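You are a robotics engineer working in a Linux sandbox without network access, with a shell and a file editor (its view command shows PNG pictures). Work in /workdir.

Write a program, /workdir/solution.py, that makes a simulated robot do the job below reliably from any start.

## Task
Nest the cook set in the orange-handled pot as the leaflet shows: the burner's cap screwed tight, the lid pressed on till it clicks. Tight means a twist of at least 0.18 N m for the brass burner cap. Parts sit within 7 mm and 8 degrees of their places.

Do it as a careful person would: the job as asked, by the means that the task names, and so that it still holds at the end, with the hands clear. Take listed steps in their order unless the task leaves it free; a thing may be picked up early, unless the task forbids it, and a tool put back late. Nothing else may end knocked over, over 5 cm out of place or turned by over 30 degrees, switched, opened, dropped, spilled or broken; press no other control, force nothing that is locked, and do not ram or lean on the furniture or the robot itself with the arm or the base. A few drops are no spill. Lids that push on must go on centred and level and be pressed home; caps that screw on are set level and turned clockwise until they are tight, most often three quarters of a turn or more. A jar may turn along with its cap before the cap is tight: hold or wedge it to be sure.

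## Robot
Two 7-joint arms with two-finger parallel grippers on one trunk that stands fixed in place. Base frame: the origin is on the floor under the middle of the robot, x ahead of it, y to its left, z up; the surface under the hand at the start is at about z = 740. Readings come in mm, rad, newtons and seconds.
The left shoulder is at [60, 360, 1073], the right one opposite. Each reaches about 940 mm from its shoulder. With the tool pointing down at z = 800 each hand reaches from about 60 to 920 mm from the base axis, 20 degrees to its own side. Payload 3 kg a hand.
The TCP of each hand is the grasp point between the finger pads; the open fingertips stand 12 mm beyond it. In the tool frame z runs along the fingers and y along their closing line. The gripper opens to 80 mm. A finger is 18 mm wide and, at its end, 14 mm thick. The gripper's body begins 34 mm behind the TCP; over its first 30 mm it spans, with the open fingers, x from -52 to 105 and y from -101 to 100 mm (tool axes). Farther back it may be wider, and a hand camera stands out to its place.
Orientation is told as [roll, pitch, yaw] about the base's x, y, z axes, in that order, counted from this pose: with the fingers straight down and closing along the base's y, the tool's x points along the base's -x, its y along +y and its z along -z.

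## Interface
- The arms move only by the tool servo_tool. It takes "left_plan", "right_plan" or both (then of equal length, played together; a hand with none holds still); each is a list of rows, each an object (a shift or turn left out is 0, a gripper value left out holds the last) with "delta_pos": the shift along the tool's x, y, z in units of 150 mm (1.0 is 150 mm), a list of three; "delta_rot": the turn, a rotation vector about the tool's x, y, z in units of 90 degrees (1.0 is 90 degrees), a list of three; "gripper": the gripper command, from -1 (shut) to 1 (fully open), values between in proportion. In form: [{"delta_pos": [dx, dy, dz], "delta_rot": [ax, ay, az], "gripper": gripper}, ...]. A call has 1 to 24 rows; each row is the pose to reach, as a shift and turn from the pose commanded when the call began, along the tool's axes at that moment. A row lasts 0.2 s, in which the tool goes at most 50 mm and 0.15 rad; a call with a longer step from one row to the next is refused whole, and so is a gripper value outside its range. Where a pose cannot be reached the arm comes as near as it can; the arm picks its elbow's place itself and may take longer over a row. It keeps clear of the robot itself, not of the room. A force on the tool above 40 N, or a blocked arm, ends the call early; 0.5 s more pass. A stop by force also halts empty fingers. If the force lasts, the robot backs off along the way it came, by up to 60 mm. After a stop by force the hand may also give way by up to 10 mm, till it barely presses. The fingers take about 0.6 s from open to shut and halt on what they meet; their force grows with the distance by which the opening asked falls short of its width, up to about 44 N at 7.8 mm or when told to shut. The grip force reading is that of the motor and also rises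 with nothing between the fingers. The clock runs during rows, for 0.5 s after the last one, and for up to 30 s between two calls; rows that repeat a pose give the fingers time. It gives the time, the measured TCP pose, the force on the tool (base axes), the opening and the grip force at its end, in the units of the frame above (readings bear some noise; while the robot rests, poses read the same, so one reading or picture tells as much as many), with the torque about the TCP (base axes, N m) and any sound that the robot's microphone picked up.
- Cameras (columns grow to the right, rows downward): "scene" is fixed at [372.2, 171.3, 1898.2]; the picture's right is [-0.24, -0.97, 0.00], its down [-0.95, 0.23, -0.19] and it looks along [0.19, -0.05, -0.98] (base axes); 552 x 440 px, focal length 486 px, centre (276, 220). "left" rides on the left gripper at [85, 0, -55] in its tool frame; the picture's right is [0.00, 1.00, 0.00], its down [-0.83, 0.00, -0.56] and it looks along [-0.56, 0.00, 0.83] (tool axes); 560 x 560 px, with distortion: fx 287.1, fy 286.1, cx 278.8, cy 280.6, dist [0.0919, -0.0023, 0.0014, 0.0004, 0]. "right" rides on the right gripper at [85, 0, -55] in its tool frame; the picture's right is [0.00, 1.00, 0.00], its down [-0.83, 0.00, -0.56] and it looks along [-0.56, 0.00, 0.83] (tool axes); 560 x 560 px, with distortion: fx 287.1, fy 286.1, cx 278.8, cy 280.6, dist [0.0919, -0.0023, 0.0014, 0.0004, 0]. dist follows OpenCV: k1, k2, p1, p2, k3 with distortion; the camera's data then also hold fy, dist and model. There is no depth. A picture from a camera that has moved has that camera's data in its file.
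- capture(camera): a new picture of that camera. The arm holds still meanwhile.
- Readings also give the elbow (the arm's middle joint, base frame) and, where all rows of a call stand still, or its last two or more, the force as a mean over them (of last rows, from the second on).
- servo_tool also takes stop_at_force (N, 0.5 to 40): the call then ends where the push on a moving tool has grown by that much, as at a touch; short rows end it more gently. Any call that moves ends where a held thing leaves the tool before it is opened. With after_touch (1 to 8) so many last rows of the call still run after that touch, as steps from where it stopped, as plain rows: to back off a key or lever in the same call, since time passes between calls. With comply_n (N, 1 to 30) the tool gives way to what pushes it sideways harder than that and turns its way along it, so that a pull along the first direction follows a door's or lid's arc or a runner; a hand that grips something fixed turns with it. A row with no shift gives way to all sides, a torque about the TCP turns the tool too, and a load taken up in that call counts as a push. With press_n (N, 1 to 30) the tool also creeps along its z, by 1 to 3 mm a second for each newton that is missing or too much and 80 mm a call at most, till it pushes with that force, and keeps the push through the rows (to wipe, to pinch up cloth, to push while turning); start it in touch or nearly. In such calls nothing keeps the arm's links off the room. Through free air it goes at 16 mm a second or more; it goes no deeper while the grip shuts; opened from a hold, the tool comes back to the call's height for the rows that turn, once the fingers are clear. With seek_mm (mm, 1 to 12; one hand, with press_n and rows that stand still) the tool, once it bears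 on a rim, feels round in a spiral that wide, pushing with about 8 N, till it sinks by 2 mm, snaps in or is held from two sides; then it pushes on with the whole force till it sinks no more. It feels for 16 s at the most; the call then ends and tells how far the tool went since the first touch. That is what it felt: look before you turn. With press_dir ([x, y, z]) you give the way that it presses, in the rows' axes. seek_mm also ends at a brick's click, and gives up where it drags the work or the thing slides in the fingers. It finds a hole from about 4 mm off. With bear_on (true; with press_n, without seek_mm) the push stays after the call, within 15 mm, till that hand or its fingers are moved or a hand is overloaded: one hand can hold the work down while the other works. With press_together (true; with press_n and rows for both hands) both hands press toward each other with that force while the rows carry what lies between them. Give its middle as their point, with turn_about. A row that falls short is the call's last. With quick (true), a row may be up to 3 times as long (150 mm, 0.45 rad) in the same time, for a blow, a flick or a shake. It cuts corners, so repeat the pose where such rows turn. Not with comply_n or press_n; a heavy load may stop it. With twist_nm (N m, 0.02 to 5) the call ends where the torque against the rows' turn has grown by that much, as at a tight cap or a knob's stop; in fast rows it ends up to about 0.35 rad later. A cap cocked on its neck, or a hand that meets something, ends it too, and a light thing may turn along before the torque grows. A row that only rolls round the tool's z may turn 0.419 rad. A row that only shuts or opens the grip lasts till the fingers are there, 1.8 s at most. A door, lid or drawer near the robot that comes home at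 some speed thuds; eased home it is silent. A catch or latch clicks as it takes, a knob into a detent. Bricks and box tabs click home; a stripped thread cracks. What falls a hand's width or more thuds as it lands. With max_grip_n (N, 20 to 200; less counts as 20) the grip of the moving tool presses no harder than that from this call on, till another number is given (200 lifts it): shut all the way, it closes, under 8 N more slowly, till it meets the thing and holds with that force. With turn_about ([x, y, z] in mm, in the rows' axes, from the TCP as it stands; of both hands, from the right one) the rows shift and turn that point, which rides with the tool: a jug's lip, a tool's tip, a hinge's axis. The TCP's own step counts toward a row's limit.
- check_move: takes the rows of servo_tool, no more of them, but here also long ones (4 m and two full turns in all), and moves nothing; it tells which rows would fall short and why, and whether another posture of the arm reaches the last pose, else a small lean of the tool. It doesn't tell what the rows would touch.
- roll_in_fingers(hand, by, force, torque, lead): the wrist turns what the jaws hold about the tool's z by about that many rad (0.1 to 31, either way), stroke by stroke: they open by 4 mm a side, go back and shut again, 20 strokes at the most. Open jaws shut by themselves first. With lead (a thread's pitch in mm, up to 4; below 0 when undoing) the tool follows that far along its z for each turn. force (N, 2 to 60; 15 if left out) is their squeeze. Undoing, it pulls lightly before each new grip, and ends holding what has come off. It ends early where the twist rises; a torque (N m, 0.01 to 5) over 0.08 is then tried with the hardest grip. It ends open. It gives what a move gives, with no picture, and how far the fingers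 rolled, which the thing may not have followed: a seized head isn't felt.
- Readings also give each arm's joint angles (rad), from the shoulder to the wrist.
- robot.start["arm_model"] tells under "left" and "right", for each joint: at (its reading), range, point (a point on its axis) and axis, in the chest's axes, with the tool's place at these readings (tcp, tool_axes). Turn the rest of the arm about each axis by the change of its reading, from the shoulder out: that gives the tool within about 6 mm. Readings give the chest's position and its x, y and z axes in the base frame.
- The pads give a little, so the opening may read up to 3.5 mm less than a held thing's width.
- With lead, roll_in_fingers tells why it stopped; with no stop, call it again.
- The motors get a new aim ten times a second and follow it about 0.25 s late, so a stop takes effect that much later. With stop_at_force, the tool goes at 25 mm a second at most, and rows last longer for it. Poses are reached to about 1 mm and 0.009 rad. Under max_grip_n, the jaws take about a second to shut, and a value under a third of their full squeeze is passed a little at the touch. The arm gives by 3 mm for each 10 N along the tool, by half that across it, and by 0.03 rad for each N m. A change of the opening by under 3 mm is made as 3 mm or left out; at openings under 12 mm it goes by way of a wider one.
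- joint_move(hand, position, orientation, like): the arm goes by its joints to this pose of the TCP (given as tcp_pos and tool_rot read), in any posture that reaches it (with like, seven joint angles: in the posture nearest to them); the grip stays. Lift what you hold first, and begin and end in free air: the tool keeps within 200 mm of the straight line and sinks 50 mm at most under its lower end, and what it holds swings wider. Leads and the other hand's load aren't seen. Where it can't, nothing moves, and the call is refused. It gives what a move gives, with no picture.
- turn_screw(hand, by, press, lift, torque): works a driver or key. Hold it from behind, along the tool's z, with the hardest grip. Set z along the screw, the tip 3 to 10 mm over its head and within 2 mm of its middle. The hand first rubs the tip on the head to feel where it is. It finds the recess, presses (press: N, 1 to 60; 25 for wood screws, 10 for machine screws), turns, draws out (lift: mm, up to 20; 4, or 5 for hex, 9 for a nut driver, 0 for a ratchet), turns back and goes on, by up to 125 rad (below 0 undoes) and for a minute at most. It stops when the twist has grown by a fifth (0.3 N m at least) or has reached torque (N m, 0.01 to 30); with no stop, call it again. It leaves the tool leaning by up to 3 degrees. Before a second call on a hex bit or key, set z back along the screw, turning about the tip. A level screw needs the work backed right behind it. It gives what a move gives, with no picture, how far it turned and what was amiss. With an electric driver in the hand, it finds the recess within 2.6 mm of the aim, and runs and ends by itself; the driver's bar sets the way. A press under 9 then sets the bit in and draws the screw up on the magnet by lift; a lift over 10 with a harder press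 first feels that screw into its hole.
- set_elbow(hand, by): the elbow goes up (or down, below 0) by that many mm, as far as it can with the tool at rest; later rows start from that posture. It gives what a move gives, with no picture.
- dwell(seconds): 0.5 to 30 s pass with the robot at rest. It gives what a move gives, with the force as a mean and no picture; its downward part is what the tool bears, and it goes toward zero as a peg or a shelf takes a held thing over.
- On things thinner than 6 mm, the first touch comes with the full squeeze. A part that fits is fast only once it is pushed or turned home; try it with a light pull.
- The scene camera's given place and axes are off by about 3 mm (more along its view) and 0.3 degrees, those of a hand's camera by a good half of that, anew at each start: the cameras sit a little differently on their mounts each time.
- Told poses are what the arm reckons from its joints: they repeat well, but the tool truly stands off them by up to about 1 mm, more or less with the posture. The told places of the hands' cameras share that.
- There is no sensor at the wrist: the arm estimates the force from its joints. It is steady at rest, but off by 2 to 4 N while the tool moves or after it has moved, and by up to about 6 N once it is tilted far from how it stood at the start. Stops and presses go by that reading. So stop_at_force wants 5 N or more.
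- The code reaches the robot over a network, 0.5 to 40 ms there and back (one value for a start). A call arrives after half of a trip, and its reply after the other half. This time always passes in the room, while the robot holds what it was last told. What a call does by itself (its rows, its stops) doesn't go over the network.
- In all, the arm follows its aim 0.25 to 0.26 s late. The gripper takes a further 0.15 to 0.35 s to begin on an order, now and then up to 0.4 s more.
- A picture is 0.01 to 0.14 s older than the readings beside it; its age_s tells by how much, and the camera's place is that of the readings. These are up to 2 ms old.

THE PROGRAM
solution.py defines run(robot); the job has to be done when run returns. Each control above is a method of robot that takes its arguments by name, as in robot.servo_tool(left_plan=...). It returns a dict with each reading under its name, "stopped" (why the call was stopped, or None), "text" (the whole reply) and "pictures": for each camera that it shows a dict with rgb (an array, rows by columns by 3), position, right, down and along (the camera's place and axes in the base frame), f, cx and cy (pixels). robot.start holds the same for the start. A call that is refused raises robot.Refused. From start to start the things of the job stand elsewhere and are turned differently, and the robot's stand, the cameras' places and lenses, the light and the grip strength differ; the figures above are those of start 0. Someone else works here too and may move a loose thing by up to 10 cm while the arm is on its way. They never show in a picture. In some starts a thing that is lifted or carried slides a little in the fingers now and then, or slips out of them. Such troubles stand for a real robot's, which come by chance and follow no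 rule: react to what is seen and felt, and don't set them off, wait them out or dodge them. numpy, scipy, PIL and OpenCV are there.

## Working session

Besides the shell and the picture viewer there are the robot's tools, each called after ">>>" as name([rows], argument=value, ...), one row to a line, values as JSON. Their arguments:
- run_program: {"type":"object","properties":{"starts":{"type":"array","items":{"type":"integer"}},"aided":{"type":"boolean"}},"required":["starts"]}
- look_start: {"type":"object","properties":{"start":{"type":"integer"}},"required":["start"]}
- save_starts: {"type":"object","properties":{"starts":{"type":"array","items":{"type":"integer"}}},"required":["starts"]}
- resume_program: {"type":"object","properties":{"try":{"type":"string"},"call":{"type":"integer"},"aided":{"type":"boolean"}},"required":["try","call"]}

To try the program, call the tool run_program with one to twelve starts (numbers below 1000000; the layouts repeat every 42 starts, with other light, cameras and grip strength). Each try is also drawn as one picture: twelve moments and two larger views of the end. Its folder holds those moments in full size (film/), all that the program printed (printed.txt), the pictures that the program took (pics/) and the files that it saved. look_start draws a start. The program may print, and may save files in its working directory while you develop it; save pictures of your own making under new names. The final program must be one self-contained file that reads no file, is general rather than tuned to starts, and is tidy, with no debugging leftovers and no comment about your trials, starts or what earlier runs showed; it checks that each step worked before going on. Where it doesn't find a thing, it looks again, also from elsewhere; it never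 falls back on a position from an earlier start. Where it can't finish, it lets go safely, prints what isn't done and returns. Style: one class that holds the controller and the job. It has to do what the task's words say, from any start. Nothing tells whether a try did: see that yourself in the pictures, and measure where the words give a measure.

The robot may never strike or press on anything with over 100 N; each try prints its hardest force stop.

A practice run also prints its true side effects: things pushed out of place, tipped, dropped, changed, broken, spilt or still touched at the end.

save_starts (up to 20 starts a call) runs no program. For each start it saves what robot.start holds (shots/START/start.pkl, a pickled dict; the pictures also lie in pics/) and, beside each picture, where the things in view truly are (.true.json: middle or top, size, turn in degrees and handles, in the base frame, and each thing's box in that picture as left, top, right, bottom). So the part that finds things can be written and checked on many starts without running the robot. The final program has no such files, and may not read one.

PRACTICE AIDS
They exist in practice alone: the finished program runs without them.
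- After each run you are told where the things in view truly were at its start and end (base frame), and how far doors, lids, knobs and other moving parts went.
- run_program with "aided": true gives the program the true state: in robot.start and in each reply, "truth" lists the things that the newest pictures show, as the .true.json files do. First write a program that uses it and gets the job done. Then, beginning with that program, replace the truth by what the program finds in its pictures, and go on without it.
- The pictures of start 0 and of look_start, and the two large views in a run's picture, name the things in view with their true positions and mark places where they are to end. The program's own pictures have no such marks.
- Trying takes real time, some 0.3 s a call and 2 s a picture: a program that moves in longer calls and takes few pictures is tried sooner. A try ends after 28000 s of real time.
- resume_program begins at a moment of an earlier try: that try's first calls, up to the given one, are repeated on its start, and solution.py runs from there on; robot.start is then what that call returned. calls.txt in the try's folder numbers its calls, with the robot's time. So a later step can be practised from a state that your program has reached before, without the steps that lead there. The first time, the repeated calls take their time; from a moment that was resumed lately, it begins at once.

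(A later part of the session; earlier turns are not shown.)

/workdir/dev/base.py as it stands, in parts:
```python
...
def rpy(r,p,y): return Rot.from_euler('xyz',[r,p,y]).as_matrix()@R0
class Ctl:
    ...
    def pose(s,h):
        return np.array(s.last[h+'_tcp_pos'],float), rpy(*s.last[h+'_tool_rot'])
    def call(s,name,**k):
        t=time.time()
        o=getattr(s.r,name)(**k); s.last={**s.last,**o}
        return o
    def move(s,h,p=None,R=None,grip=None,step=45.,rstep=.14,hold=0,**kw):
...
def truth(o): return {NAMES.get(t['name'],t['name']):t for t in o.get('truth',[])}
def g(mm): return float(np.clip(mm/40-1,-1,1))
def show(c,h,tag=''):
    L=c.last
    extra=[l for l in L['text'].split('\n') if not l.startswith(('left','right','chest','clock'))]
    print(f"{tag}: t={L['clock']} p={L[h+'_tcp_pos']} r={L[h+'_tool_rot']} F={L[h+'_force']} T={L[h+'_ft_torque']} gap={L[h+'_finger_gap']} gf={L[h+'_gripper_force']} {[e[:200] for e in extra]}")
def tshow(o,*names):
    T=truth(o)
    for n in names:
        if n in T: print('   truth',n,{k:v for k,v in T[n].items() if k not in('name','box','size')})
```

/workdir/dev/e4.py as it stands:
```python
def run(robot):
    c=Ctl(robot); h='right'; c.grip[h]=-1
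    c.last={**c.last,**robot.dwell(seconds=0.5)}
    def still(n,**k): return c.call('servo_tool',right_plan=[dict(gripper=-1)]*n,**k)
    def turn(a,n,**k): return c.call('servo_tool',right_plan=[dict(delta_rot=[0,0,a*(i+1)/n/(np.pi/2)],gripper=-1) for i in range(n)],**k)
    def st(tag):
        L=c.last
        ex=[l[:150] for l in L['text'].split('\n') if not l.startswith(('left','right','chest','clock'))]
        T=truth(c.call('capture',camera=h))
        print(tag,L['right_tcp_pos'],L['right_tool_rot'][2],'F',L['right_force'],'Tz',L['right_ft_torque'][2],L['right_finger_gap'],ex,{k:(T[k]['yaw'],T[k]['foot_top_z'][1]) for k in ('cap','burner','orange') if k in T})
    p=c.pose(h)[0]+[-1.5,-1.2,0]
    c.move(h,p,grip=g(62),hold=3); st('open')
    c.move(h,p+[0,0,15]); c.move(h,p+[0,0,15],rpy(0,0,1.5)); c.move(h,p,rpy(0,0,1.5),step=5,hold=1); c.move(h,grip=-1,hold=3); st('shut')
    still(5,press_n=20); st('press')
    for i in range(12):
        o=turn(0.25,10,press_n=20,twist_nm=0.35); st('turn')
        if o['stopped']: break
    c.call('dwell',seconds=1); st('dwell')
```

>>> resume_program(try="009_start32", call=126, aided=true)

```text
start 32: the program ran to its end; ended at 233 s after 32 calls; force stops 0; side effects: cook cap is still touched; picture: runs/010_start32/film.png
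truly, at the start (base frame, mm): orange-handled pot middle [635.0, -10.0, 795.0], turned -90.0 degrees; bright inner pot middle [573.0, 189.0, 790.0], turned -23.0 degrees; green camp bowl middle [553.0, -182.0, 786.0], turned -74.0 degrees; orange camp bowl middle [703.0, 364.0, 782.0], turned 149.0 degrees; brass spirit burner middle [786.0, 29.0, 774.0], turned 161.0 degrees; black simmer ring middle [783.0, 158.0, 761.0], turned 160.0 degrees; red windshield middle [550.0, 367.0, 779.0], turned 78.0 degrees; brass burner cap middle [734.0, -217.0, 761.0], turned 44.0 degrees; cook set lid middle [785.0, -388.0, 769.0], turned 167.0 degrees; cook set board middle [668.0, -10.0, 747.0], turned -90.0 degrees
truly, at the end (base frame, mm): orange-handled pot middle [633.0, -6.0, 795.0], turned -91.0 degrees; bright inner pot middle [636.0, -6.0, 793.0], turned -26.0 degrees; green camp bowl middle [639.0, -6.0, 793.0], turned -80.0 degrees; orange camp bowl middle [641.0, -3.0, 793.0], turned 137.0 degrees; brass spirit burner middle [644.0, -2.0, 789.0], turned 169.0 degrees; black simmer ring middle [783.0, 158.0, 761.0], turned 160.0 degrees; red windshield middle [550.0, 367.0, 779.0], turned 78.0 degrees; brass burner cap middle [644.0, -2.0, 807.0], turned -14.0 degrees; cook set lid middle [785.0, -388.0, 769.0], turned 167.0 degrees; cook set board middle [668.0, -10.0, 747.0], turned -90.0 degrees; cook set leaflet middle [942.0, -6.0, 873.0], turned -91.0 degrees
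open [640.3, -3.6, 816.7] -1.503 F [-0.4, 0.6, 1.1] Tz -0.34 62.2 [] {'cap': (158.0, 816.0), 'burner': (180.0, 809.0), 'orange': (142.0, 820.0)}
shut [641.0, -3.2, 816.9] 1.497 F [-2.7, -1.1, 0.9] Tz -0.09 53.6 [] {'cap': (158.0, 816.0), 'burner': (180.0, 809.0), 'orange': (142.0, 820.0)}
press [642.5, -2.1, 816.1] 1.496 F [-4.3, -2.2, 19.8] Tz -0.08 53.6 [] {'cap': (158.0, 815.0), 'burner': (180.0, 808.0), 'orange': (142.0, 820.0)}
turn [643.4, -1.8, 816.1] 1.204 F [-2.1, 0.8, 21.7] Tz -0.08 53.6 [] {'cap': (141.0, 815.0), 'burner': (179.0, 808.0), 'orange': (141.0, 820.0)}
turn [643.5, -1.8, 816.0] 0.901 F [-0.7, 0.7, 20.2] Tz -0.11 53.6 [] {'cap': (124.0, 815.0), 'burner': (178.0, 808.0), 'orange': (141.0, 820.0)}
turn [643.8, -1.8, 815.8] 0.606 F [-3.0, -0.6, 19.8] Tz -0.31 53.6 [] {'cap': (107.0, 815.0), 'burner': (177.0, 808.0), 'orange': (141.0, 820.0)}
turn [643.9, -1.7, 815.6] 0.3 F [0.6, 0.1, 19.8] Tz -0.18 53.6 [] {'cap': (90.0, 815.0), 'burner': (175.0, 808.0), 'orange': (140.0, 820.0)}
turn [644.0, -1.6, 815.4] 0.0 F [-1.8, 0.9, 20.9] Tz -0.14 53.6 [] {'cap': (72.0, 815.0), 'burner': (174.0, 808.0), 'orange': (139.0, 820.0)}
turn [643.6, -1.5, 815.2] -0.298 F [0.8, -0.5, 21.3] Tz -0.18 53.6 [] {'cap': (55.0, 814.0), 'burner': (173.0, 808.0), 'orange': (139.0, 820.0)}
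turn [643.6, -2.0, 815.1] -0.604 F [-1.8, 0.8, 18.8] Tz -0.18 53.6 [] {'cap': (38.0, 815.0), 'burner': (172.0, 808.0), 'orange': (139.0, 820.0)}
turn [643.7, -1.6, 814.9] -0.899 F [-0.8, -1.0, 19.8] Tz -0.01 53.6 [] {'cap': (21.0, 814.0), 'burner': (171.0, 808.0), 'orange': (138.0, 820.0)}
turn [643.9, -1.5, 814.8] -1.201 F [-0.2, 0.2, 19.8] Tz -0.04 53.6 [] {'cap': (4.0, 814.0), 'burner': (170.0, 808.0), 'orange': (138.0, 819.0)}
turn [644.1, -1.5, 814.7] -1.501 F [-0.3, -0.3, 20.3] Tz -0.15 53.6 [] {'cap': (-13.0, 814.0), 'burner': (169.0, 808.0), 'orange': (137.0, 819.0)}
dwell [644.0, -1.8, 814.7] -1.501 F [0.0, -0.7, 20.2] Tz -0.16 53.6 [] {'cap': (-14.0, 814.0), 'burner': (169.0, 808.0), 'orange': (137.0, 820.0)}
```

```bash
cd /workdir; tail -1 runs/010_start32/calls.txt; sed -i 's/range(10)/range(12)/; s/p=c.pose(h)\[0\]/p=c.pose(h)[0]+[-1.5,-1.2,0]/; s/turn(0.3,10,/turn(0.25,10,/' dev/e4.py; cat dev/base.py dev/e4.py > solution.py
```

```text
158 233.1 s capture
```

>>> resume_program(try="010_start32", call=158, aided=true)

```text
start 32: the program ran to its end; ended at 277 s after 34 calls; force stops 0; side effects: cook cap is still touched; picture: runs/011_start32/film.png
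truly, at the start (base frame, mm): orange-handled pot middle [635.0, -10.0, 795.0], turned -90.0 degrees; bright inner pot middle [573.0, 189.0, 790.0], turned -23.0 degrees; green camp bowl middle [553.0, -182.0, 786.0], turned -74.0 degrees; orange camp bowl middle [703.0, 364.0, 782.0], turned 149.0 degrees; brass spirit burner middle [786.0, 29.0, 774.0], turned 161.0 degrees; black simmer ring middle [783.0, 158.0, 761.0], turned 160.0 degrees; red windshield middle [550.0, 367.0, 779.0], turned 78.0 degrees; brass burner cap middle [734.0, -217.0, 761.0], turned 44.0 degrees; cook set lid middle [785.0, -388.0, 769.0], turned 167.0 degrees; cook set board middle [668.0, -10.0, 747.0], turned -90.0 degrees
truly, at the end (base frame, mm): orange-handled pot middle [633.0, -6.0, 795.0], turned -91.0 degrees; bright inner pot middle [636.0, -5.0, 793.0], turned -27.0 degrees; green camp bowl middle [640.0, -5.0, 793.0], turned -82.0 degrees; orange camp bowl middle [643.0, -2.0, 793.0], turned 133.0 degrees; brass spirit burner middle [646.0, -1.0, 790.0], turned 158.0 degrees; black simmer ring middle [783.0, 158.0, 761.0], turned 160.0 degrees; red windshield middle [550.0, 367.0, 779.0], turned 78.0 degrees; brass burner cap middle [646.0, -1.0, 807.0], turned -163.0 degrees; cook set lid middle [785.0, -388.0, 769.0], turned 167.0 degrees; cook set board middle [668.0, -10.0, 747.0], turned -90.0 degrees; cook set leaflet middle [942.0, -6.0, 873.0], turned -91.0 degrees
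open [640.5, -3.6, 808.0] -1.501 F [-1.9, -0.3, 9.6] Tz -0.2 60.7 [] {'cap': (-13.0, 815.0), 'burner': (169.0, 809.0), 'orange': (137.0, 820.0)}
shut [642.8, -2.2, 814.0] 1.496 F [0.2, 0.1, 1.7] Tz 0.11 53.3 [] {'cap': (-13.0, 815.0), 'burner': (169.0, 809.0), 'orange': (138.0, 820.0)}
press [644.6, -0.9, 813.4] 1.496 F [-2.7, -0.9, 19.6] Tz 0.07 53.3 [] {'cap': (-13.0, 814.0), 'burner': (169.0, 808.0), 'orange': (138.0, 820.0)}
turn [645.1, -1.1, 813.3] 1.25 F [-1.5, -0.3, 18.2] Tz -0.17 53.3 [] {'cap': (-27.0, 814.0), 'burner': (168.0, 808.0), 'orange': (137.0, 820.0)}
turn [645.9, -0.4, 813.3] 1.004 F [-0.2, -0.4, 20.4] Tz -0.22 53.3 [] {'cap': (-41.0, 814.0), 'burner': (167.0, 808.0), 'orange': (137.0, 820.0)}
turn [645.8, -0.7, 813.2] 0.752 F [-1.8, -1.3, 20.5] Tz -0.34 53.3 [] {'cap': (-56.0, 814.0), 'burner': (166.0, 808.0), 'orange': (136.0, 820.0)}
turn [645.7, -0.4, 813.1] 0.501 F [-1.1, -0.1, 19.6] Tz -0.1 53.3 [] {'cap': (-70.0, 814.0), 'burner': (164.0, 808.0), 'orange': (136.0, 820.0)}
turn [645.7, -0.5, 813.1] 0.253 F [-1.9, 1.4, 19.5] Tz -0.15 53.3 [] {'cap': (-84.0, 814.0), 'burner': (163.0, 808.0), 'orange': (135.0, 820.0)}
turn [645.7, -0.4, 813.0] 0.0 F [-1.7, 0.0, 19.7] Tz -0.19 53.3 [] {'cap': (-99.0, 814.0), 'burner': (162.0, 808.0), 'orange': (135.0, 820.0)}
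turn [645.6, -0.6, 812.9] -0.246 F [-1.3, 0.9, 20.2] Tz -0.08 53.3 [] {'cap': (-113.0, 814.0), 'burner': (161.0, 808.0), 'orange': (134.0, 820.0)}
turn [646.3, -0.4, 812.7] -0.499 F [-2.5, -1.2, 20.7] Tz -0.03 53.3 [] {'cap': (-128.0, 814.0), 'burner': (160.0, 808.0), 'orange': (134.0, 820.0)}
turn [645.7, -0.5, 812.7] -0.745 F [-0.7, 1.4, 20.6] Tz -0.04 53.3 [] {'cap': (-142.0, 814.0), 'burner': (159.0, 808.0), 'orange': (133.0, 820.0)}
turn [646.0, -0.5, 812.5] -0.997 F [-2.7, 0.6, 19.6] Tz -0.26 53.3 [] {'cap': (-156.0, 813.0), 'burner': (158.0, 808.0), 'orange': (133.0, 820.0)}
turn [646.2, -0.5, 813.1] -1.128 F [-1.3, -2.1, 4.2] Tz -0.03 53.3 ['stopped in row 7 (right hand): the torque grew by the amount asked; the commanded pose is now the measured one'] {'cap': (-163.0, 814.0), 'burner': (158.0, 809.0), 'orange': (133.0, 820.0)}
dwell [646.3, -0.4, 812.9] -1.128 F [-0.9, -1.6, 4.5] Tz -0.03 53.3 [] {'cap': (-163.0, 814.0), 'burner': (158.0, 809.0), 'orange': (133.0, 820.0)}
```

```bash
cd /workdir; tail -1 runs/011_start32/calls.txt; cat > dev/e5.py <<'E'
def run(robot):
    c=Ctl(robot); h='right'; c.grip[h]=-1
    c.last={**c.last,**robot.dwell(seconds=0.5)}
    def still(n,**k): return c.call('servo_tool',right_plan=[dict(gripper=-1)]*n,**k)
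    def turn(a,n,**k): return c.call('servo_tool',right_plan=[dict(delta_rot=[0,0,a*(i+1)/n/(np.pi/2)],gripper=-1) for i in range(n)],**k)
    def st(tag):
        L=c.last
        ex=[l[:150] for l in L['text'].split('\n') if not l.startswith(('left','right','chest','clock'))]
        tz=[c.call('dwell',seconds=0.5)['right_ft_torque'][2] for i in range(4)]
        T=truth(c.call('capture',camera=h))
        print(tag,L['right_tcp_pos'],L['right_tool_rot'][2],'F',L['right_force'],'Tz',L['right_ft_torque'][2],tz,ex,{k:(T[k]['yaw'],T[k]['foot_top_z'][1]) for k in ('cap','burner','orange','pot') if k in T})
    still(8,press_n=25); st('press')
    for i in range(8):
        o=turn(0.09,4,press_n=25); st('turn')
E
cat dev/base.py dev/e5.py > solution.py
```

```text
192 276.7 s capture
```

>>> resume_program(try="011_start32", call=192, aided=true)

```text
start 32: the program ran to its end; ended at 327 s after 55 calls; force stops 0; side effects: cook cap is still touched; picture: runs/012_start32/film.png
truly, at the start (base frame, mm): orange-handled pot middle [635.0, -10.0, 795.0], turned -90.0 degrees; bright inner pot middle [573.0, 189.0, 790.0], turned -23.0 degrees; green camp bowl middle [553.0, -182.0, 786.0], turned -74.0 degrees; orange camp bowl middle [703.0, 364.0, 782.0], turned 149.0 degrees; brass spirit burner middle [786.0, 29.0, 774.0], turned 161.0 degrees; black simmer ring middle [783.0, 158.0, 761.0], turned 160.0 degrees; red windshield middle [550.0, 367.0, 779.0], turned 78.0 degrees; brass burner cap middle [734.0, -217.0, 761.0], turned 44.0 degrees; cook set lid middle [785.0, -388.0, 769.0], turned 167.0 degrees; cook set board middle [668.0, -10.0, 747.0], turned -90.0 degrees
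truly, at the end (base frame, mm): orange-handled pot middle [634.0, -6.0, 795.0], turned -91.0 degrees; bright inner pot middle [638.0, -4.0, 793.0], turned -27.0 degrees; green camp bowl middle [641.0, -4.0, 793.0], turned -83.0 degrees; orange camp bowl middle [644.0, -1.0, 793.0], turned 132.0 degrees; brass spirit burner middle [650.0, 1.0, 789.0], turned 155.0 degrees; black simmer ring middle [783.0, 158.0, 761.0], turned 160.0 degrees; red windshield middle [550.0, 367.0, 779.0], turned 78.0 degrees; brass burner cap middle [650.0, 1.0, 806.0], turned 155.0 degrees; cook set lid middle [785.0, -388.0, 769.0], turned 167.0 degrees; cook set board middle [668.0, -10.0, 747.0], turned -90.0 degrees; cook set leaflet middle [942.0, -6.0, 873.0], turned -91.0 degrees
press [648.1, 0.5, 812.1] -1.128 F [-3.7, -3.2, 25.1] Tz -0.08 [-0.09, -0.08, -0.09, -0.1] [] {'cap': (-163.0, 813.0), 'burner': (158.0, 808.0), 'orange': (133.0, 819.0), 'pot': (-91.0, 835.0)}
turn [648.9, 1.0, 811.7] -1.213 F [-2.3, -0.5, 27.0] Tz 0.01 [0.0, 0.01, 0.0, 0.0] [] {'cap': (-168.0, 813.0), 'burner': (158.0, 808.0), 'orange': (133.0, 819.0), 'pot': (-91.0, 835.0)}
turn [649.3, 1.2, 811.7] -1.302 F [-0.7, -0.8, 25.7] Tz -0.07 [-0.07, -0.07, -0.06, -0.07] [] {'cap': (-173.0, 813.0), 'burner': (157.0, 808.0), 'orange': (133.0, 819.0), 'pot': (-91.0, 835.0)}
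turn [649.1, 1.2, 811.9] -1.393 F [1.7, 0.0, 24.3] Tz -0.04 [-0.06, -0.03, -0.05, -0.05] [] {'cap': (-179.0, 813.0), 'burner': (157.0, 808.0), 'orange': (132.0, 819.0), 'pot': (-91.0, 835.0)}
turn [649.0, 1.1, 811.6] -1.48 F [-0.6, -2.4, 26.5] Tz -0.21 [-0.22, -0.21, -0.21, -0.22] [] {'cap': (176.0, 813.0), 'burner': (157.0, 808.0), 'orange': (132.0, 819.0), 'pot': (-91.0, 835.0)}
turn [649.4, 1.3, 811.6] -1.576 F [-3.1, -1.0, 24.7] Tz -0.24 [-0.26, -0.26, -0.27, -0.26] [] {'cap': (171.0, 813.0), 'burner': (156.0, 808.0), 'orange': (132.0, 819.0), 'pot': (-91.0, 835.0)}
turn [649.6, 1.3, 811.4] -1.663 F [-1.9, -0.5, 25.0] Tz -0.2 [-0.21, -0.21, -0.22, -0.21] [] {'cap': (166.0, 813.0), 'burner': (156.0, 808.0), 'orange': (132.0, 819.0), 'pot': (-91.0, 835.0)}
turn [649.8, 1.4, 811.3] -1.754 F [-1.9, -1.6, 27.4] Tz -0.16 [-0.19, -0.19, -0.19, -0.19] [] {'cap': (160.0, 813.0), 'burner': (155.0, 808.0), 'orange': (132.0, 820.0), 'pot': (-91.0, 835.0)}
turn [649.8, 1.3, 811.2] -1.845 F [-1.5, -0.1, 26.5] Tz -0.04 [-0.1, -0.11, -0.11, -0.11] [] {'cap': (155.0, 813.0), 'burner': (155.0, 808.0), 'orange': (132.0, 820.0), 'pot': (-91.0, 835.0)}
```

```bash
cd /workdir; tail -1 runs/012_start32/calls.txt; cat > dev/e5.py <<'E'
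def run(robot):
    c=Ctl(robot); h='right'; c.grip[h]=-1
    c.last={**c.last,**robot.dwell(seconds=0.5)}
    def still(n,**k): return c.call('servo_tool',right_plan=[dict(gripper=-1)]*n,**k)
    def turn(a,n,**k):
        p,R=c.pose(h); d=R.T@np.r_[(C-p[:2])*0.5,0]/150
        return c.call('servo_tool',right_plan=[dict(delta_pos=(d*(i+1)/n).tolist(),delta_rot=[0,0,a*(i+1)/n/(np.pi/2)],gripper=-1) for i in range(n)],**k)
    def st(tag):
        L=c.last
        ex=[l[:150] for l in L['text'].split('\n') if not l.startswith(('left','right','chest','clock'))]
        T=truth(c.call('capture',camera=h))
        print(tag,L['right_tcp_pos'],L['right_tool_rot'][2],'F',L['right_force'][2],'Tz',L['right_ft_torque'][2],ex,[(T[k]['yaw']) for k in ('cap','burner','orange','pot') if k in T],T['cap']['foot_top_z'][1])
    c.call('servo_tool',right_plan=[dict(delta_pos=[0,0,-7.5/150],gripper=-1)]*2); st('unload')
    C=np.array([645.,-2.])
    c.move(h,[*C,813],hold=1); st('shift')
    c.move(h,grip=g(58),hold=3); st('open')
    c.move(h,[*C,830]); c.move(h,[*C,830],rpy(0,0,1.0)); c.move(h,[*C,830],rpy(0,0,3.6)); c.move(h,[*C,813],rpy(0,0,3.6),step=5,hold=1); c.move(h,grip=-1,hold=3); st('shut')
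    still(8,press_n=25); st('press')
    for i in range(20):
        o=turn(0.26,5,press_n=25); st('turn')
E
cat dev/base.py dev/e5.py > solution.py
```

```text
247 327.4 s capture
```

>>> resume_program(try="012_start32", call=247, aided=true)

```text
start 32: the program ran to its end; ended at 379 s after 55 calls; force stops 0; side effects: cook burner is still touched; cook cap is still touched; picture: runs/013_start32/film.png
truly, at the start (base frame, mm): orange-handled pot middle [635.0, -10.0, 795.0], turned -90.0 degrees; bright inner pot middle [573.0, 189.0, 790.0], turned -23.0 degrees; green camp bowl middle [553.0, -182.0, 786.0], turned -74.0 degrees; orange camp bowl middle [703.0, 364.0, 782.0], turned 149.0 degrees; brass spirit burner middle [786.0, 29.0, 774.0], turned 161.0 degrees; black simmer ring middle [783.0, 158.0, 761.0], turned 160.0 degrees; red windshield middle [550.0, 367.0, 779.0], turned 78.0 degrees; brass burner cap middle [734.0, -217.0, 761.0], turned 44.0 degrees; cook set lid middle [785.0, -388.0, 769.0], turned 167.0 degrees; cook set board middle [668.0, -10.0, 747.0], turned -90.0 degrees
truly, at the end (base frame, mm): orange-handled pot middle [633.0, -6.0, 795.0], turned -92.0 degrees; bright inner pot middle [636.0, -3.0, 793.0], turned -31.0 degrees; green camp bowl middle [639.0, -2.0, 793.0], turned -93.0 degrees; orange camp bowl middle [640.0, 0.0, 793.0], turned 109.0 degrees; brass spirit burner middle [644.0, -2.0, 789.0], turned -25.0 degrees; black simmer ring middle [783.0, 158.0, 761.0], turned 160.0 degrees; red windshield middle [550.0, 367.0, 779.0], turned 78.0 degrees; brass burner cap middle [644.0, -2.0, 806.0], turned -138.0 degrees; cook set lid middle [785.0, -388.0, 769.0], turned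 167.0 degrees; cook set board middle [668.0, -10.0, 747.0], turned -90.0 degrees; cook set leaflet middle [942.0, -6.0, 873.0], turned -91.0 degrees
unload [648.8, 0.6, 811.6] -1.845 F 13.7 Tz -0.15 [] [155.0, 155.0, 132.0, -91.0] 813.0
shift [644.5, -2.1, 811.6] -1.845 F 8.6 Tz -0.15 [] [155.0, 155.0, 132.0, -91.0] 813.0
open [644.4, -2.2, 811.9] -1.845 F -0.2 Tz -0.2 [] [155.0, 154.0, 131.0, -91.0] 814.0
shut [645.2, -3.0, 813.2] -2.685 F 3.2 Tz -0.02 [] [156.0, 156.0, 131.0, -91.0] 814.0
press [647.8, -1.4, 812.0] -2.684 F 24.9 Tz -0.03 [] [157.0, 156.0, 131.0, -91.0] 813.0
turn [647.3, -1.3, 810.4] -2.944 F 22.5 Tz -0.01 [] [144.0, 155.0, 131.0, -91.0] 813.0
turn [646.4, -1.3, 810.1] 3.08 F 23.6 Tz -0.03 [] [129.0, 155.0, 131.0, -91.0] 813.0
turn [646.1, -1.5, 810.1] 2.819 F 24.6 Tz -0.08 [] [114.0, 154.0, 131.0, -91.0] 813.0
turn [645.7, -1.7, 809.9] 2.562 F 28.4 Tz 0.01 [] [100.0, 154.0, 130.0, -91.0] 813.0
turn [644.5, -2.1, 809.5] 2.299 F 27.0 Tz -0.09 [] [85.0, 153.0, 130.0, -91.0] 813.0
turn [644.9, -2.2, 809.4] 2.042 F 23.7 Tz -0.07 [] [70.0, 153.0, 130.0, -91.0] 813.0
turn [645.3, -1.9, 809.3] 1.785 F 24.4 Tz -0.11 [] [55.0, 152.0, 129.0, -91.0] 812.0
turn [645.1, -2.0, 809.1] 1.526 F 25.8 Tz -0.22 [] [40.0, 149.0, 128.0, -91.0] 812.0
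turn [645.1, -1.8, 809.1] 1.267 F 27.0 Tz -0.14 [] [26.0, 138.0, 127.0, -91.0] 812.0
turn [644.8, -1.9, 809.0] 1.005 F 23.9 Tz -0.16 [] [11.0, 123.0, 126.0, -91.0] 812.0
turn [645.1, -2.2, 809.0] 0.744 F 25.6 Tz -0.08 [] [-4.0, 109.0, 124.0, -91.0] 812.0
turn [645.3, -2.1, 809.0] 0.483 F 24.9 Tz -0.11 [] [-19.0, 94.0, 123.0, -92.0] 812.0
turn [644.9, -2.2, 809.0] 0.222 F 26.5 Tz -0.07 [] [-34.0, 79.0, 122.0, -92.0] 812.0
turn [645.1, -2.2, 809.0] -0.035 F 25.6 Tz 0.0 [] [-49.0, 64.0, 120.0, -92.0] 813.0
turn [645.6, -2.2, 809.0] -0.3 F 25.1 Tz -0.03 [] [-64.0, 49.0, 119.0, -92.0] 813.0
turn [645.2, -2.2, 809.1] -0.555 F 24.2 Tz -0.33 [] [-78.0, 34.0, 118.0, -92.0] 813.0
turn [644.7, -2.6, 808.9] -0.819 F 24.8 Tz -0.09 [] [-94.0, 19.0, 117.0, -92.0] 813.0
turn [644.7, -2.7, 809.0] -1.075 F 22.9 Tz -0.18 [] [-108.0, 5.0, 113.0, -92.0] 813.0
turn [644.7, -2.3, 808.9] -1.333 F 24.8 Tz 0.06 [] [-123.0, -10.0, 111.0, -92.0] 813.0
turn [644.2, -1.4, 808.7] -1.594 F 25.6 Tz 0.04 [] [-138.0, -25.0, 109.0, -92.0] 812.0
```

```bash
cd /workdir; tail -1 runs/013_start32/calls.txt; cat > dev/e6.py <<'E'
def run(robot):
    c=Ctl(robot); h='right'; c.grip[h]=-1
    c.last={**c.last,**robot.dwell(seconds=0.5)}
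    def turn(a,n,**k):
        return c.call('servo_tool',right_plan=[dict(delta_rot=[0,0,a*(i+1)/n/(np.pi/2)],gripper=-1) for i in range(n)],**k)
    def st(tag):
        L=c.last
        ex=[l[:150] for l in L['text'].split('\n') if not l.startswith(('left','right','chest','clock'))]
        T=truth(c.call('capture',camera='left'))
        print(tag,L['right_tool_rot'][2],L['left_tool_rot'],'LF',L['left_force'],'LT',L['left_ft_torque'],'RTz',L['right_ft_torque'][2],L['left_finger_gap'],ex,[(T[k]['yaw']) for k in ('cap','burner') if k in T])
    c.call('servo_tool',right_plan=[dict(delta_pos=[0,0,-15/150*i],gripper=-1) for i in range(1,8)])
    X=np.array([520,-20,980.])
    c.move(h,X,rpy(0,0,0.6),step=25,hold=1); show(c,h,'up')
    RL=rpy(0,-np.pi/2,-1.1); B=X-[0,0,28]
    c.move('left',B-RL[:,2]*120,RL,grip=1,hold=1); show(c,'left','pre')
    tshow(c.call('capture',camera='left'),'burner','cap')
    c.move('left',B,RL,step=15,hold=1); show(c,'left','at')
    c.move('left',grip=-1,hold=5); st('shut')
    for i in range(14):
        turn(0.025,2); st('turn')
        if abs(c.last['left_ft_torque'][2])>0.7: break
E
cat dev/base.py dev/e6.py > solution.py
```

```text
302 378.8 s capture
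```

>>> resume_program(try="013_start32", call=302, aided=true)

```text
start 32: the program ran to its end; ended at 406 s after 30 calls; force stops 0; side effects: cook burner is still touched; cook cap is still touched; picture: runs/014_start32/film.png
truly, at the start (base frame, mm): orange-handled pot middle [635.0, -10.0, 795.0], turned -90.0 degrees; bright inner pot middle [573.0, 189.0, 790.0], turned -23.0 degrees; green camp bowl middle [553.0, -182.0, 786.0], turned -74.0 degrees; orange camp bowl middle [703.0, 364.0, 782.0], turned 149.0 degrees; brass spirit burner middle [786.0, 29.0, 774.0], turned 161.0 degrees; black simmer ring middle [783.0, 158.0, 761.0], turned 160.0 degrees; red windshield middle [550.0, 367.0, 779.0], turned 78.0 degrees; brass burner cap middle [734.0, -217.0, 761.0], turned 44.0 degrees; cook set lid middle [785.0, -388.0, 769.0], turned 167.0 degrees; cook set board middle [668.0, -10.0, 747.0], turned -90.0 degrees
truly, at the end (base frame, mm): orange-handled pot middle [633.0, -6.0, 795.0], turned -92.0 degrees; bright inner pot middle [636.0, -3.0, 793.0], turned -31.0 degrees; green camp bowl middle [638.0, -2.0, 793.0], turned -93.0 degrees; orange camp bowl middle [638.0, -2.0, 793.0], turned 109.0 degrees; brass spirit burner middle [523.0, -24.0, 960.0], turned 99.0 degrees; black simmer ring middle [783.0, 158.0, 761.0], turned 160.0 degrees; brass burner cap middle [522.0, -24.0, 976.0], turned -26.0 degrees; cook set lid middle [785.0, -388.0, 769.0], turned 167.0 degrees; cook set board middle [668.0, -10.0, 747.0], turned -90.0 degrees; cook set leaflet middle [942.0, -6.0, 873.0], turned -91.0 degrees
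up: t=385.7 p=[521.0, -20.7, 980.4] r=[0.003, 0.0, 0.599] F=[-1.9, 0.2, 1.1] T=[0.26, -0.12, -0.22] gap=53.3 gf=39.2 []
pre: t=391.1 p=[465.3, 86.8, 951.9] r=[1.461, -1.571, -2.56] F=[-2.1, 1.7, 1.7] T=[-0.02, -0.2, -0.13] gap=79.9 gf=0.0 []
   truth burner {'centre': [521.0, -21.0, 960.0], 'yaw': 101.0, 'tilt': 0, 'foot_top_z': [941.0, 980.0]}
   truth cap {'centre': [521.0, -21.0, 977.0], 'yaw': -12.0, 'tilt': 0, 'foot_top_z': [971.0, 984.0]}
at: t=393.4 p=[519.8, -17.7, 952.1] r=[-3.019, -1.569, 1.922] F=[-5.3, 8.0, 2.3] T=[-0.21, -0.1, -0.19] gap=79.9 gf=0.2 []
shut 0.597 [-2.646, -1.567, 1.55] LF [-5.0, 9.4, 4.0] LT [-0.08, -0.02, -0.06] RTz -0.18 57.7 [] [-12.0, 100.0]
turn 0.581 [-2.845, -1.567, 1.737] LF [-4.9, 10.0, 2.1] LT [-0.39, -0.18, -0.43] RTz 0.07 57.7 [] [-13.0, 100.0]
turn 0.566 [-2.864, -1.565, 1.751] LF [-4.8, 10.8, 2.7] LT [-0.3, -0.14, -0.55] RTz 0.17 57.7 [] [-14.0, 99.0]
turn 0.538 [-2.793, -1.566, 1.679] LF [-4.0, 10.5, 2.8] LT [-0.31, -0.16, -0.59] RTz 0.29 57.7 [] [-16.0, 99.0]
turn 0.517 [-2.6, -1.568, 1.487] LF [-4.0, 9.7, 2.7] LT [-0.33, -0.08, -0.55] RTz 0.38 57.7 [] [-17.0, 99.0]
turn 0.489 [-2.781, -1.565, 1.668] LF [-4.2, 9.7, 2.6] LT [-0.25, -0.21, -0.64] RTz 0.36 57.7 [] [-19.0, 99.0]
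turn 0.463 [-2.564, -1.567, 1.45] LF [-6.0, 8.6, 4.1] LT [-0.12, -0.02, -0.49] RTz 0.33 57.7 [] [-20.0, 99.0]
turn 0.443 [-2.66, -1.566, 1.548] LF [-4.7, 8.6, 3.7] LT [-0.16, -0.03, -0.49] RTz 0.34 57.7 [] [-21.0, 99.0]
turn 0.415 [-1.989, -1.569, 0.878] LF [-4.3, 8.5, 2.9] LT [-0.17, 0.0, -0.58] RTz 0.23 57.7 [] [-23.0, 99.0]
turn 0.389 [-2.635, -1.566, 1.522] LF [-4.2, 9.3, 3.1] LT [-0.21, -0.09, -0.63] RTz 0.31 57.7 [] [-24.0, 99.0]
turn 0.367 [-2.052, -1.567, 0.935] LF [-5.2, 10.1, 3.3] LT [-0.26, -0.01, -0.7] RTz 0.41 57.7 [] [-25.0, 99.0]
turn 0.352 [-2.632, -1.565, 1.51] LF [-5.1, 10.7, 2.4] LT [-0.45, -0.22, -0.8] RTz 0.6 57.7 [] [-26.0, 99.0]
```

```bash
cd /workdir
tail -1 runs/014_start32/calls.txt; cat > dev/e7.py <<'E'
def run(robot):
    c=Ctl(robot); h='right'; c.grip[h]=-1
    c.last={**c.last,**robot.dwell(seconds=0.5)}
    c.move('left',grip=1,hold=4); p,R=c.pose('left'); c.move('left',p-R[:,2]*120); c.move('left',[550,380,1000],rpy(0,0,0))
    P=np.array([636.5,-5.5])
    c.move(h,[*P,900],rpy(0,0,0.5),hold=1); c.move(h,[*P,825],rpy(0,0,0.5),step=15,hold=1); c.move(h,[*P,800],step=2,stop_at_force=6); show(c,h,'down')
    c.move(h,grip=g(57.5),hold=3); c.move(h,[*P,900]); c.move(h,[550,-350,1000],rpy(0,0,0))
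    h='left'; b=[783,158]
    c.move(h,[*b,850],rpy(0,0,0),grip=1); c.move(h,[*b,769],rpy(0,0,0),step=15,hold=1); c.move(h,grip=-1,hold=4); show(c,h,'ring shut')
    c.move(h,[*b,870],step=25); c.move(h,[*P,870],rpy(0,0,0),step=25,hold=1); tshow(c.call('capture',camera=h),'ring','cap')
    c.move(h,[*P,835],rpy(0,0,0),step=15,hold=1); c.move(h,[*P,815],step=2,stop_at_force=6); show(c,h,'down')
    c.move(h,grip=g(67),hold=3); show(c,h,'open'); c.move(h,[*P,900],step=20); tshow(c.call('capture',camera=h),'ring','cap','orange')
    b=[550,367+45]
    c.move(h,[*b,900],rpy(0,0,0),grip=g(26)); c.move(h,[*b,830],hold=1); c.move(h,[*b,805],rpy(0,0,0),step=10,hold=1); c.move(h,grip=-1,hold=4); show(c,h,'shield shut')
    c.move(h,[*b,905],step=25); Q=P+[0,45]; c.move(h,[*Q,905],rpy(0,0,0),step=25,hold=1); tshow(c.call('capture',camera=h),'shield')
    c.move(h,[*Q,850],rpy(0,0,0),step=15,hold=1); c.move(h,[*Q,815],step=2,stop_at_force=6); show(c,h,'down')
    c.move(h,c.pose(h)[0]+[0,0,1.5]); c.move(h,grip=g(9),hold=3); show(c,h,'open'); c.move(h,[*Q,900],step=20)
    c.move(h,[P[0]+60,P[1],960],rpy(0,0.45,0),grip=1,hold=2); tshow(c.call('capture',camera=h),'shield','ring','cap','orange','green','inner','pot')
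    c.move(h,[550,380,1000],rpy(0,0,0))
    h='right'; b=[785,-388]
    c.move(h,[*b,850],rpy(0,0,0),grip=g(50)); c.move(h,[*b,783-3],rpy(0,0,0),step=15,hold=1); show(c,h,'at'); c.move(h,grip=-1,hold=4); show(c,h,'lid shut')
    c.move(h,[*b,885],step=25); c.move(h,[*P,885],rpy(0,0,0),step=25,hold=1); tshow(c.call('capture',camera=h),'lid','pot')
    c.move(h,[*P,868],rpy(0,0,0),step=15,hold=1); c.move(h,[*P,840],step=2,stop_at_force=6); show(c,h,'down'); tshow(c.call('capture',camera=h),'lid','pot')
    for i in range(7):
        c.call('servo_tool',right_plan=[dict(delta_pos=[0,0,1.7/150],gripper=-1)]*3); show(c,h,'push')
    tshow(c.call('capture',camera=h),'lid','pot')
E
sed -i 's/ r={L\[h+._tool_rot.\]}//; s/ T={L\[h+._ft_torque.\]}//; s/e\[:200\]/e[:110]/' dev/base.py; cat dev/base.py dev/e7.py > solution.py
```

```text
332 406.1 s capture
```

>>> resume_program(try="014_start32", call=332, aided=true)

```text
start 32: the program ran to its end; ended at 496 s after 53 calls; force stops 0; side effects: cook simmer is still touched; picture: runs/015_start32/film.png
truly, at the start (base frame, mm): orange-handled pot middle [635.0, -10.0, 795.0], turned -90.0 degrees; bright inner pot middle [573.0, 189.0, 790.0], turned -23.0 degrees; green camp bowl middle [553.0, -182.0, 786.0], turned -74.0 degrees; orange camp bowl middle [703.0, 364.0, 782.0], turned 149.0 degrees; brass spirit burner middle [786.0, 29.0, 774.0], turned 161.0 degrees; black simmer ring middle [783.0, 158.0, 761.0], turned 160.0 degrees; red windshield middle [550.0, 367.0, 779.0], turned 78.0 degrees; brass burner cap middle [734.0, -217.0, 761.0], turned 44.0 degrees; cook set lid middle [785.0, -388.0, 769.0], turned 167.0 degrees; cook set board middle [668.0, -10.0, 747.0], turned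 -90.0 degrees
truly, at the end (base frame, mm): orange-handled pot middle [633.0, -3.0, 795.0], turned -92.0 degrees; bright inner pot middle [637.0, 0.0, 793.0], turned -31.0 degrees; green camp bowl middle [636.0, 3.0, 793.0], turned -95.0 degrees; orange camp bowl middle [636.0, 0.0, 793.0], turned 107.0 degrees; brass spirit burner middle [635.0, -4.0, 790.0], turned 106.0 degrees; black simmer ring middle [634.0, -3.0, 809.0], turned 159.0 degrees; red windshield middle [637.0, -2.0, 795.0], turned 75.0 degrees; brass burner cap middle [635.0, -4.0, 806.0], turned -19.0 degrees; cook set lid middle [715.0, -326.0, 769.0], turned 167.0 degrees; cook set board middle [668.0, -10.0, 747.0], turned -90.0 degrees; cook set leaflet middle [942.0, -6.0, 873.0], turned -91.0 degrees
 804.8] F=[-0.9, -0.5, -1.7] gap=1.9 gf=40.1 []
   truth shield {'centre': [635.0, -6.0, 879.0], 'yaw': 78.0, 'tilt': 0, 'foot_top_z': [855.0, 904.0]}
down: t=463.2 p=[637.5, 38.8, 832.3] F=[-1.9, -1.0, 0.4] gap=1.9 gf=39.9 ['stopped in row 13 (left hand): the force on the tool changed by as much as was asked; the commanded pose now l']
open: t=465.5 p=[636.3, 39.5, 833.2] F=[-2.8, -0.4, -2.2] gap=9.6 gf=0.1 []
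   truth shield {'centre': [637.0, -2.0, 795.0], 'yaw': 75.0, 'tilt': 0, 'foot_top_z': [771.0, 819.0]}
   truth ring {'centre': [634.0, -3.0, 809.0], 'yaw': 159.0, 'tilt': 0, 'foot_top_z': [803.0, 816.0]}
   truth cap {'centre': [635.0, -4.0, 806.0], 'yaw': -19.0, 'tilt': 0, 'foot_top_z': [800.0, 813.0]}
   truth orange {'centre': [636.0, 0.0, 793.0], 'yaw': 107.0, 'tilt': 0, 'foot_top_z': [767.0, 820.0]}
   truth green {'centre': [636.0, 3.0, 793.0], 'yaw': -95.0, 'tilt': 0, 'foot_top_z': [763.0, 824.0]}
   truth inner {'centre': [637.0, 0.0, 793.0], 'yaw': -31.0, 'tilt': 0, 'foot_top_z': [759.0, 828.0]}
   truth pot {'centre': [633.0, -3.0, 795.0], 'yaw': -92.0, 'tilt': 0, 'foot_top_z': [755.0, 835.0]}
at: t=475.4 p=[785.1, -388.0, 778.9] F=[0.0, 0.0, 2.4] gap=50.3 gf=0.0 []
lid shut: t=477.9 p=[785.1, -388.0, 778.9] F=[0.0, 0.1, 2.4] gap=0.0 gf=30.5 []
   truth lid {'centre': [715.0, -326.0, 769.0], 'yaw': 167.0, 'tilt': 0, 'foot_top_z': [755.0, 783.0]}
   truth pot {'centre': [633.0, -3.0, 795.0], 'yaw': -92.0, 'tilt': 0, 'foot_top_z': [755.0, 835.0]}
down: t=488.2 p=[636.3, -5.0, 839.4] F=[-1.0, -0.5, 3.1] gap=0.0 gf=30.8 []
   truth lid {'centre': [715.0, -326.0, 769.0], 'yaw': 167.0, 'tilt': 0, 'foot_top_z': [755.0, 783.0]}
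   truth pot {'centre': [633.0, -3.0, 795.0], 'yaw': -92.0, 'tilt': 0, 'foot_top_z': [755.0, 835.0]}
push: t=489.4 p=[636.7, -4.9, 838.2] F=[-1.1, -0.7, 2.8] gap=0.0 gf=30.7 []
push: t=490.5 p=[636.3, -4.8, 836.8] F=[-0.8, -1.0, 3.2] gap=0.0 gf=30.9 []
push: t=491.6 p=[636.6, -5.0, 834.4] F=[-0.1, -1.0, 3.8] gap=0.0 gf=30.9 []
push: t=492.7 p=[636.6, -5.0, 833.2] F=[0.0, -1.5, 3.8] gap=0.0 gf=30.6 []
push: t=493.9 p=[636.6, -4.9, 831.8] F=[-0.1, -2.1, 3.5] gap=0.0 gf=30.8 []
push: t=495.0 p=[636.7, -4.8, 829.7] F=[0.8, -1.5, 3.4] gap=0.0 gf=30.7 []
push: t=496.1 p=[636.7, -4.8, 828.4] F=[0.2, -0.7, 5.3] gap=0.0 gf=31.1 []
   truth lid {'centre': [715.0, -326.0, 769.0], 'yaw': 167.0, 'tilt': 0, 'foot_top_z': [755.0, 783.0]}
   truth pot {'centre': [633.0, -3.0, 795.0], 'yaw': -92.0, 'tilt': 0, 'foot_top_z': [755.0, 835.0]}
```

```bash
cd /workdir; cut -c1-150 runs/015_start32/printed.txt | head -10; tail -1 runs/015_start32/calls.txt
cat > dev/e7.py <<'E'
def run(robot):
    c=Ctl(robot); h='right'; c.grip[h]=-1
    c.last={**c.last,**robot.dwell(seconds=0.5)}
    P=np.array([636.5,-3.1])
    c.move(h,[*P,900])
    b=[715,-326]
    c.move(h,[*b,880],rpy(0,0,0),grip=g(50)); c.move(h,[*b,783-3],rpy(0,0,0),step=15,hold=1); show(c,h,'at'); c.move(h,grip=-1,hold=4); show(c,h,'lid shut')
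    c.move(h,[*b,885],step=25); c.move(h,[*P,885],rpy(0,0,0),step=25,hold=1); tshow(c.call('capture',camera=h),'lid','pot')
    c.move(h,[*P,868],rpy(0,0,0),step=15,hold=1); c.move(h,[*P,840],step=2,stop_at_force=6); show(c,h,'down'); tshow(c.call('capture',camera=h),'lid','pot')
    for i in range(7):
        c.call('servo_tool',right_plan=[dict(delta_pos=[0,0,1.5/150],gripper=-1)]*3); show(c,h,'push'); print([k for k in c.last if not k.startswith(('left','right','chest'))]) if i==6 else 0
    tshow(c.call('capture',camera=h),'lid','pot')
E
cat dev/base.py dev/e7.py > solution.py
```

```text
down: t=421.4 p=[636.6, -5.0, 809.6] F=[-2.2, -0.8, 1.9] gap=53.3 gf=38.9 ['stopped in row 12 (right hand): the force on the tool changed by as much a
ring shut: t=432.7 p=[784.2, 158.1, 769.3] F=[-2.6, 0.0, -1.1] gap=60.7 gf=40.0 []
   truth ring {'centre': [636.0, -7.0, 861.0], 'yaw': 160.0, 'tilt': 0, 'foot_top_z': [854.0, 867.0]}
   truth cap {'centre': [637.0, -7.0, 807.0], 'yaw': -18.0, 'tilt': 0, 'foot_top_z': [800.0, 813.0]}
down: t=440.8 p=[637.0, -5.6, 817.2] F=[-1.8, -0.9, 2.6] gap=60.7 gf=39.8 []
open: t=443.2 p=[636.5, -4.8, 814.7] F=[-1.5, -1.3, -1.4] gap=68.1 gf=0.0 []
   truth ring {'centre': [635.0, -6.0, 809.0], 'yaw': 160.0, 'tilt': 0, 'foot_top_z': [803.0, 816.0]}
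   truth cap {'centre': [636.0, -7.0, 807.0], 'yaw': -18.0, 'tilt': 0, 'foot_top_z': [800.0, 813.0]}
   truth orange {'centre': [638.0, -5.0, 793.0], 'yaw': 109.0, 'tilt': 0, 'foot_top_z': [767.0, 820.0]}
shield shut: t=453.2 p=[549.8, 412.2, 804.8] F=[-0.9, -0.5, -1.7] gap=1.9 gf=40.1 []
385 496.1 s capture
```

>>> resume_program(try="015_start32", call=385, aided=true)

```text
start 32: the program ran to its end; ended at 521 s after 19 calls; force stops 0; side effects: cook lid is still touched; picture: runs/016_start32/film.png
truly, at the start (base frame, mm): orange-handled pot middle [635.0, -10.0, 795.0], turned -90.0 degrees; bright inner pot middle [573.0, 189.0, 790.0], turned -23.0 degrees; green camp bowl middle [553.0, -182.0, 786.0], turned -74.0 degrees; orange camp bowl middle [703.0, 364.0, 782.0], turned 149.0 degrees; brass spirit burner middle [786.0, 29.0, 774.0], turned 161.0 degrees; black simmer ring middle [783.0, 158.0, 761.0], turned 160.0 degrees; red windshield middle [550.0, 367.0, 779.0], turned 78.0 degrees; brass burner cap middle [734.0, -217.0, 761.0], turned 44.0 degrees; cook set lid middle [785.0, -388.0, 769.0], turned 167.0 degrees; cook set board middle [668.0, -10.0, 747.0], turned -90.0 degrees
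truly, at the end (base frame, mm): orange-handled pot middle [633.0, -3.0, 795.0], turned -92.0 degrees; brass spirit burner middle [635.0, -4.0, 790.0], turned 106.0 degrees; brass burner cap middle [635.0, -4.0, 806.0], turned -19.0 degrees; cook set lid middle [637.0, -3.0, 843.0], turned 168.0 degrees; cook set board middle [668.0, -10.0, 747.0], turned -90.0 degrees; cook set leaflet middle [942.0, -6.0, 873.0], turned -91.0 degrees
at: t=502.4 p=[716.2, -326.1, 780.1] F=[-1.3, -0.1, 3.3] gap=50.0 gf=0.0 []
lid shut: t=504.3 p=[716.2, -326.0, 779.9] F=[-1.4, 0.0, 3.5] gap=22.9 gf=40.1 []
   truth lid {'centre': [634.0, -3.0, 875.0], 'yaw': 168.0, 'tilt': 0, 'foot_top_z': [860.0, 890.0]}
   truth pot {'centre': [633.0, -3.0, 795.0], 'yaw': -92.0, 'tilt': 0, 'foot_top_z': [755.0, 835.0]}
down: t=512.9 p=[637.3, -3.2, 855.2] F=[-1.8, -0.2, 3.7] gap=22.9 gf=39.9 ['stopped in row 9 (right hand): the force on the tool changed by as much as was asked; the commanded pose now l']
   truth lid {'centre': [636.0, -3.0, 844.0], 'yaw': 168.0, 'tilt': 0, 'foot_top_z': [830.0, 858.0]}
   truth pot {'centre': [633.0, -3.0, 795.0], 'yaw': -92.0, 'tilt': 0, 'foot_top_z': [755.0, 835.0]}
push: t=514.0 p=[637.6, -3.0, 855.2] F=[-2.2, -1.2, 5.5] gap=22.9 gf=39.9 []
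push: t=515.1 p=[637.5, -3.3, 855.0] F=[-2.3, -1.5, 8.8] gap=22.9 gf=39.4 []
push: t=516.2 p=[637.5, -2.9, 855.1] F=[-3.3, -2.4, 10.8] gap=22.9 gf=40.0 []
push: t=517.4 p=[637.5, -2.8, 855.0] F=[-2.3, -2.6, 14.0] gap=22.9 gf=39.8 []
push: t=518.5 p=[637.6, -2.7, 855.0] F=[-4.3, -2.7, 15.9] gap=22.9 gf=40.5 []
push: t=519.6 p=[637.7, -2.6, 854.9] F=[-4.1, -4.0, 19.5] gap=22.9 gf=40.4 []
push: t=520.7 p=[637.8, -2.9, 854.0] F=[-7.4, -4.1, 20.4] gap=22.9 gf=39.6 ['heard: snap']
['stopped', 'text', 'clock', 'taken', 'truth', 'pictures', 'arm_model', 'stopped in row 9 (right hand)', 'heard']
   truth lid {'centre': [637.0, -3.0, 843.0], 'yaw': 168.0, 'tilt': 0, 'foot_top_z': [829.0, 857.0]}
   truth pot {'centre': [633.0, -3.0, 795.0], 'yaw': -92.0, 'tilt': 0, 'foot_top_z': [755.0, 835.0]}
```

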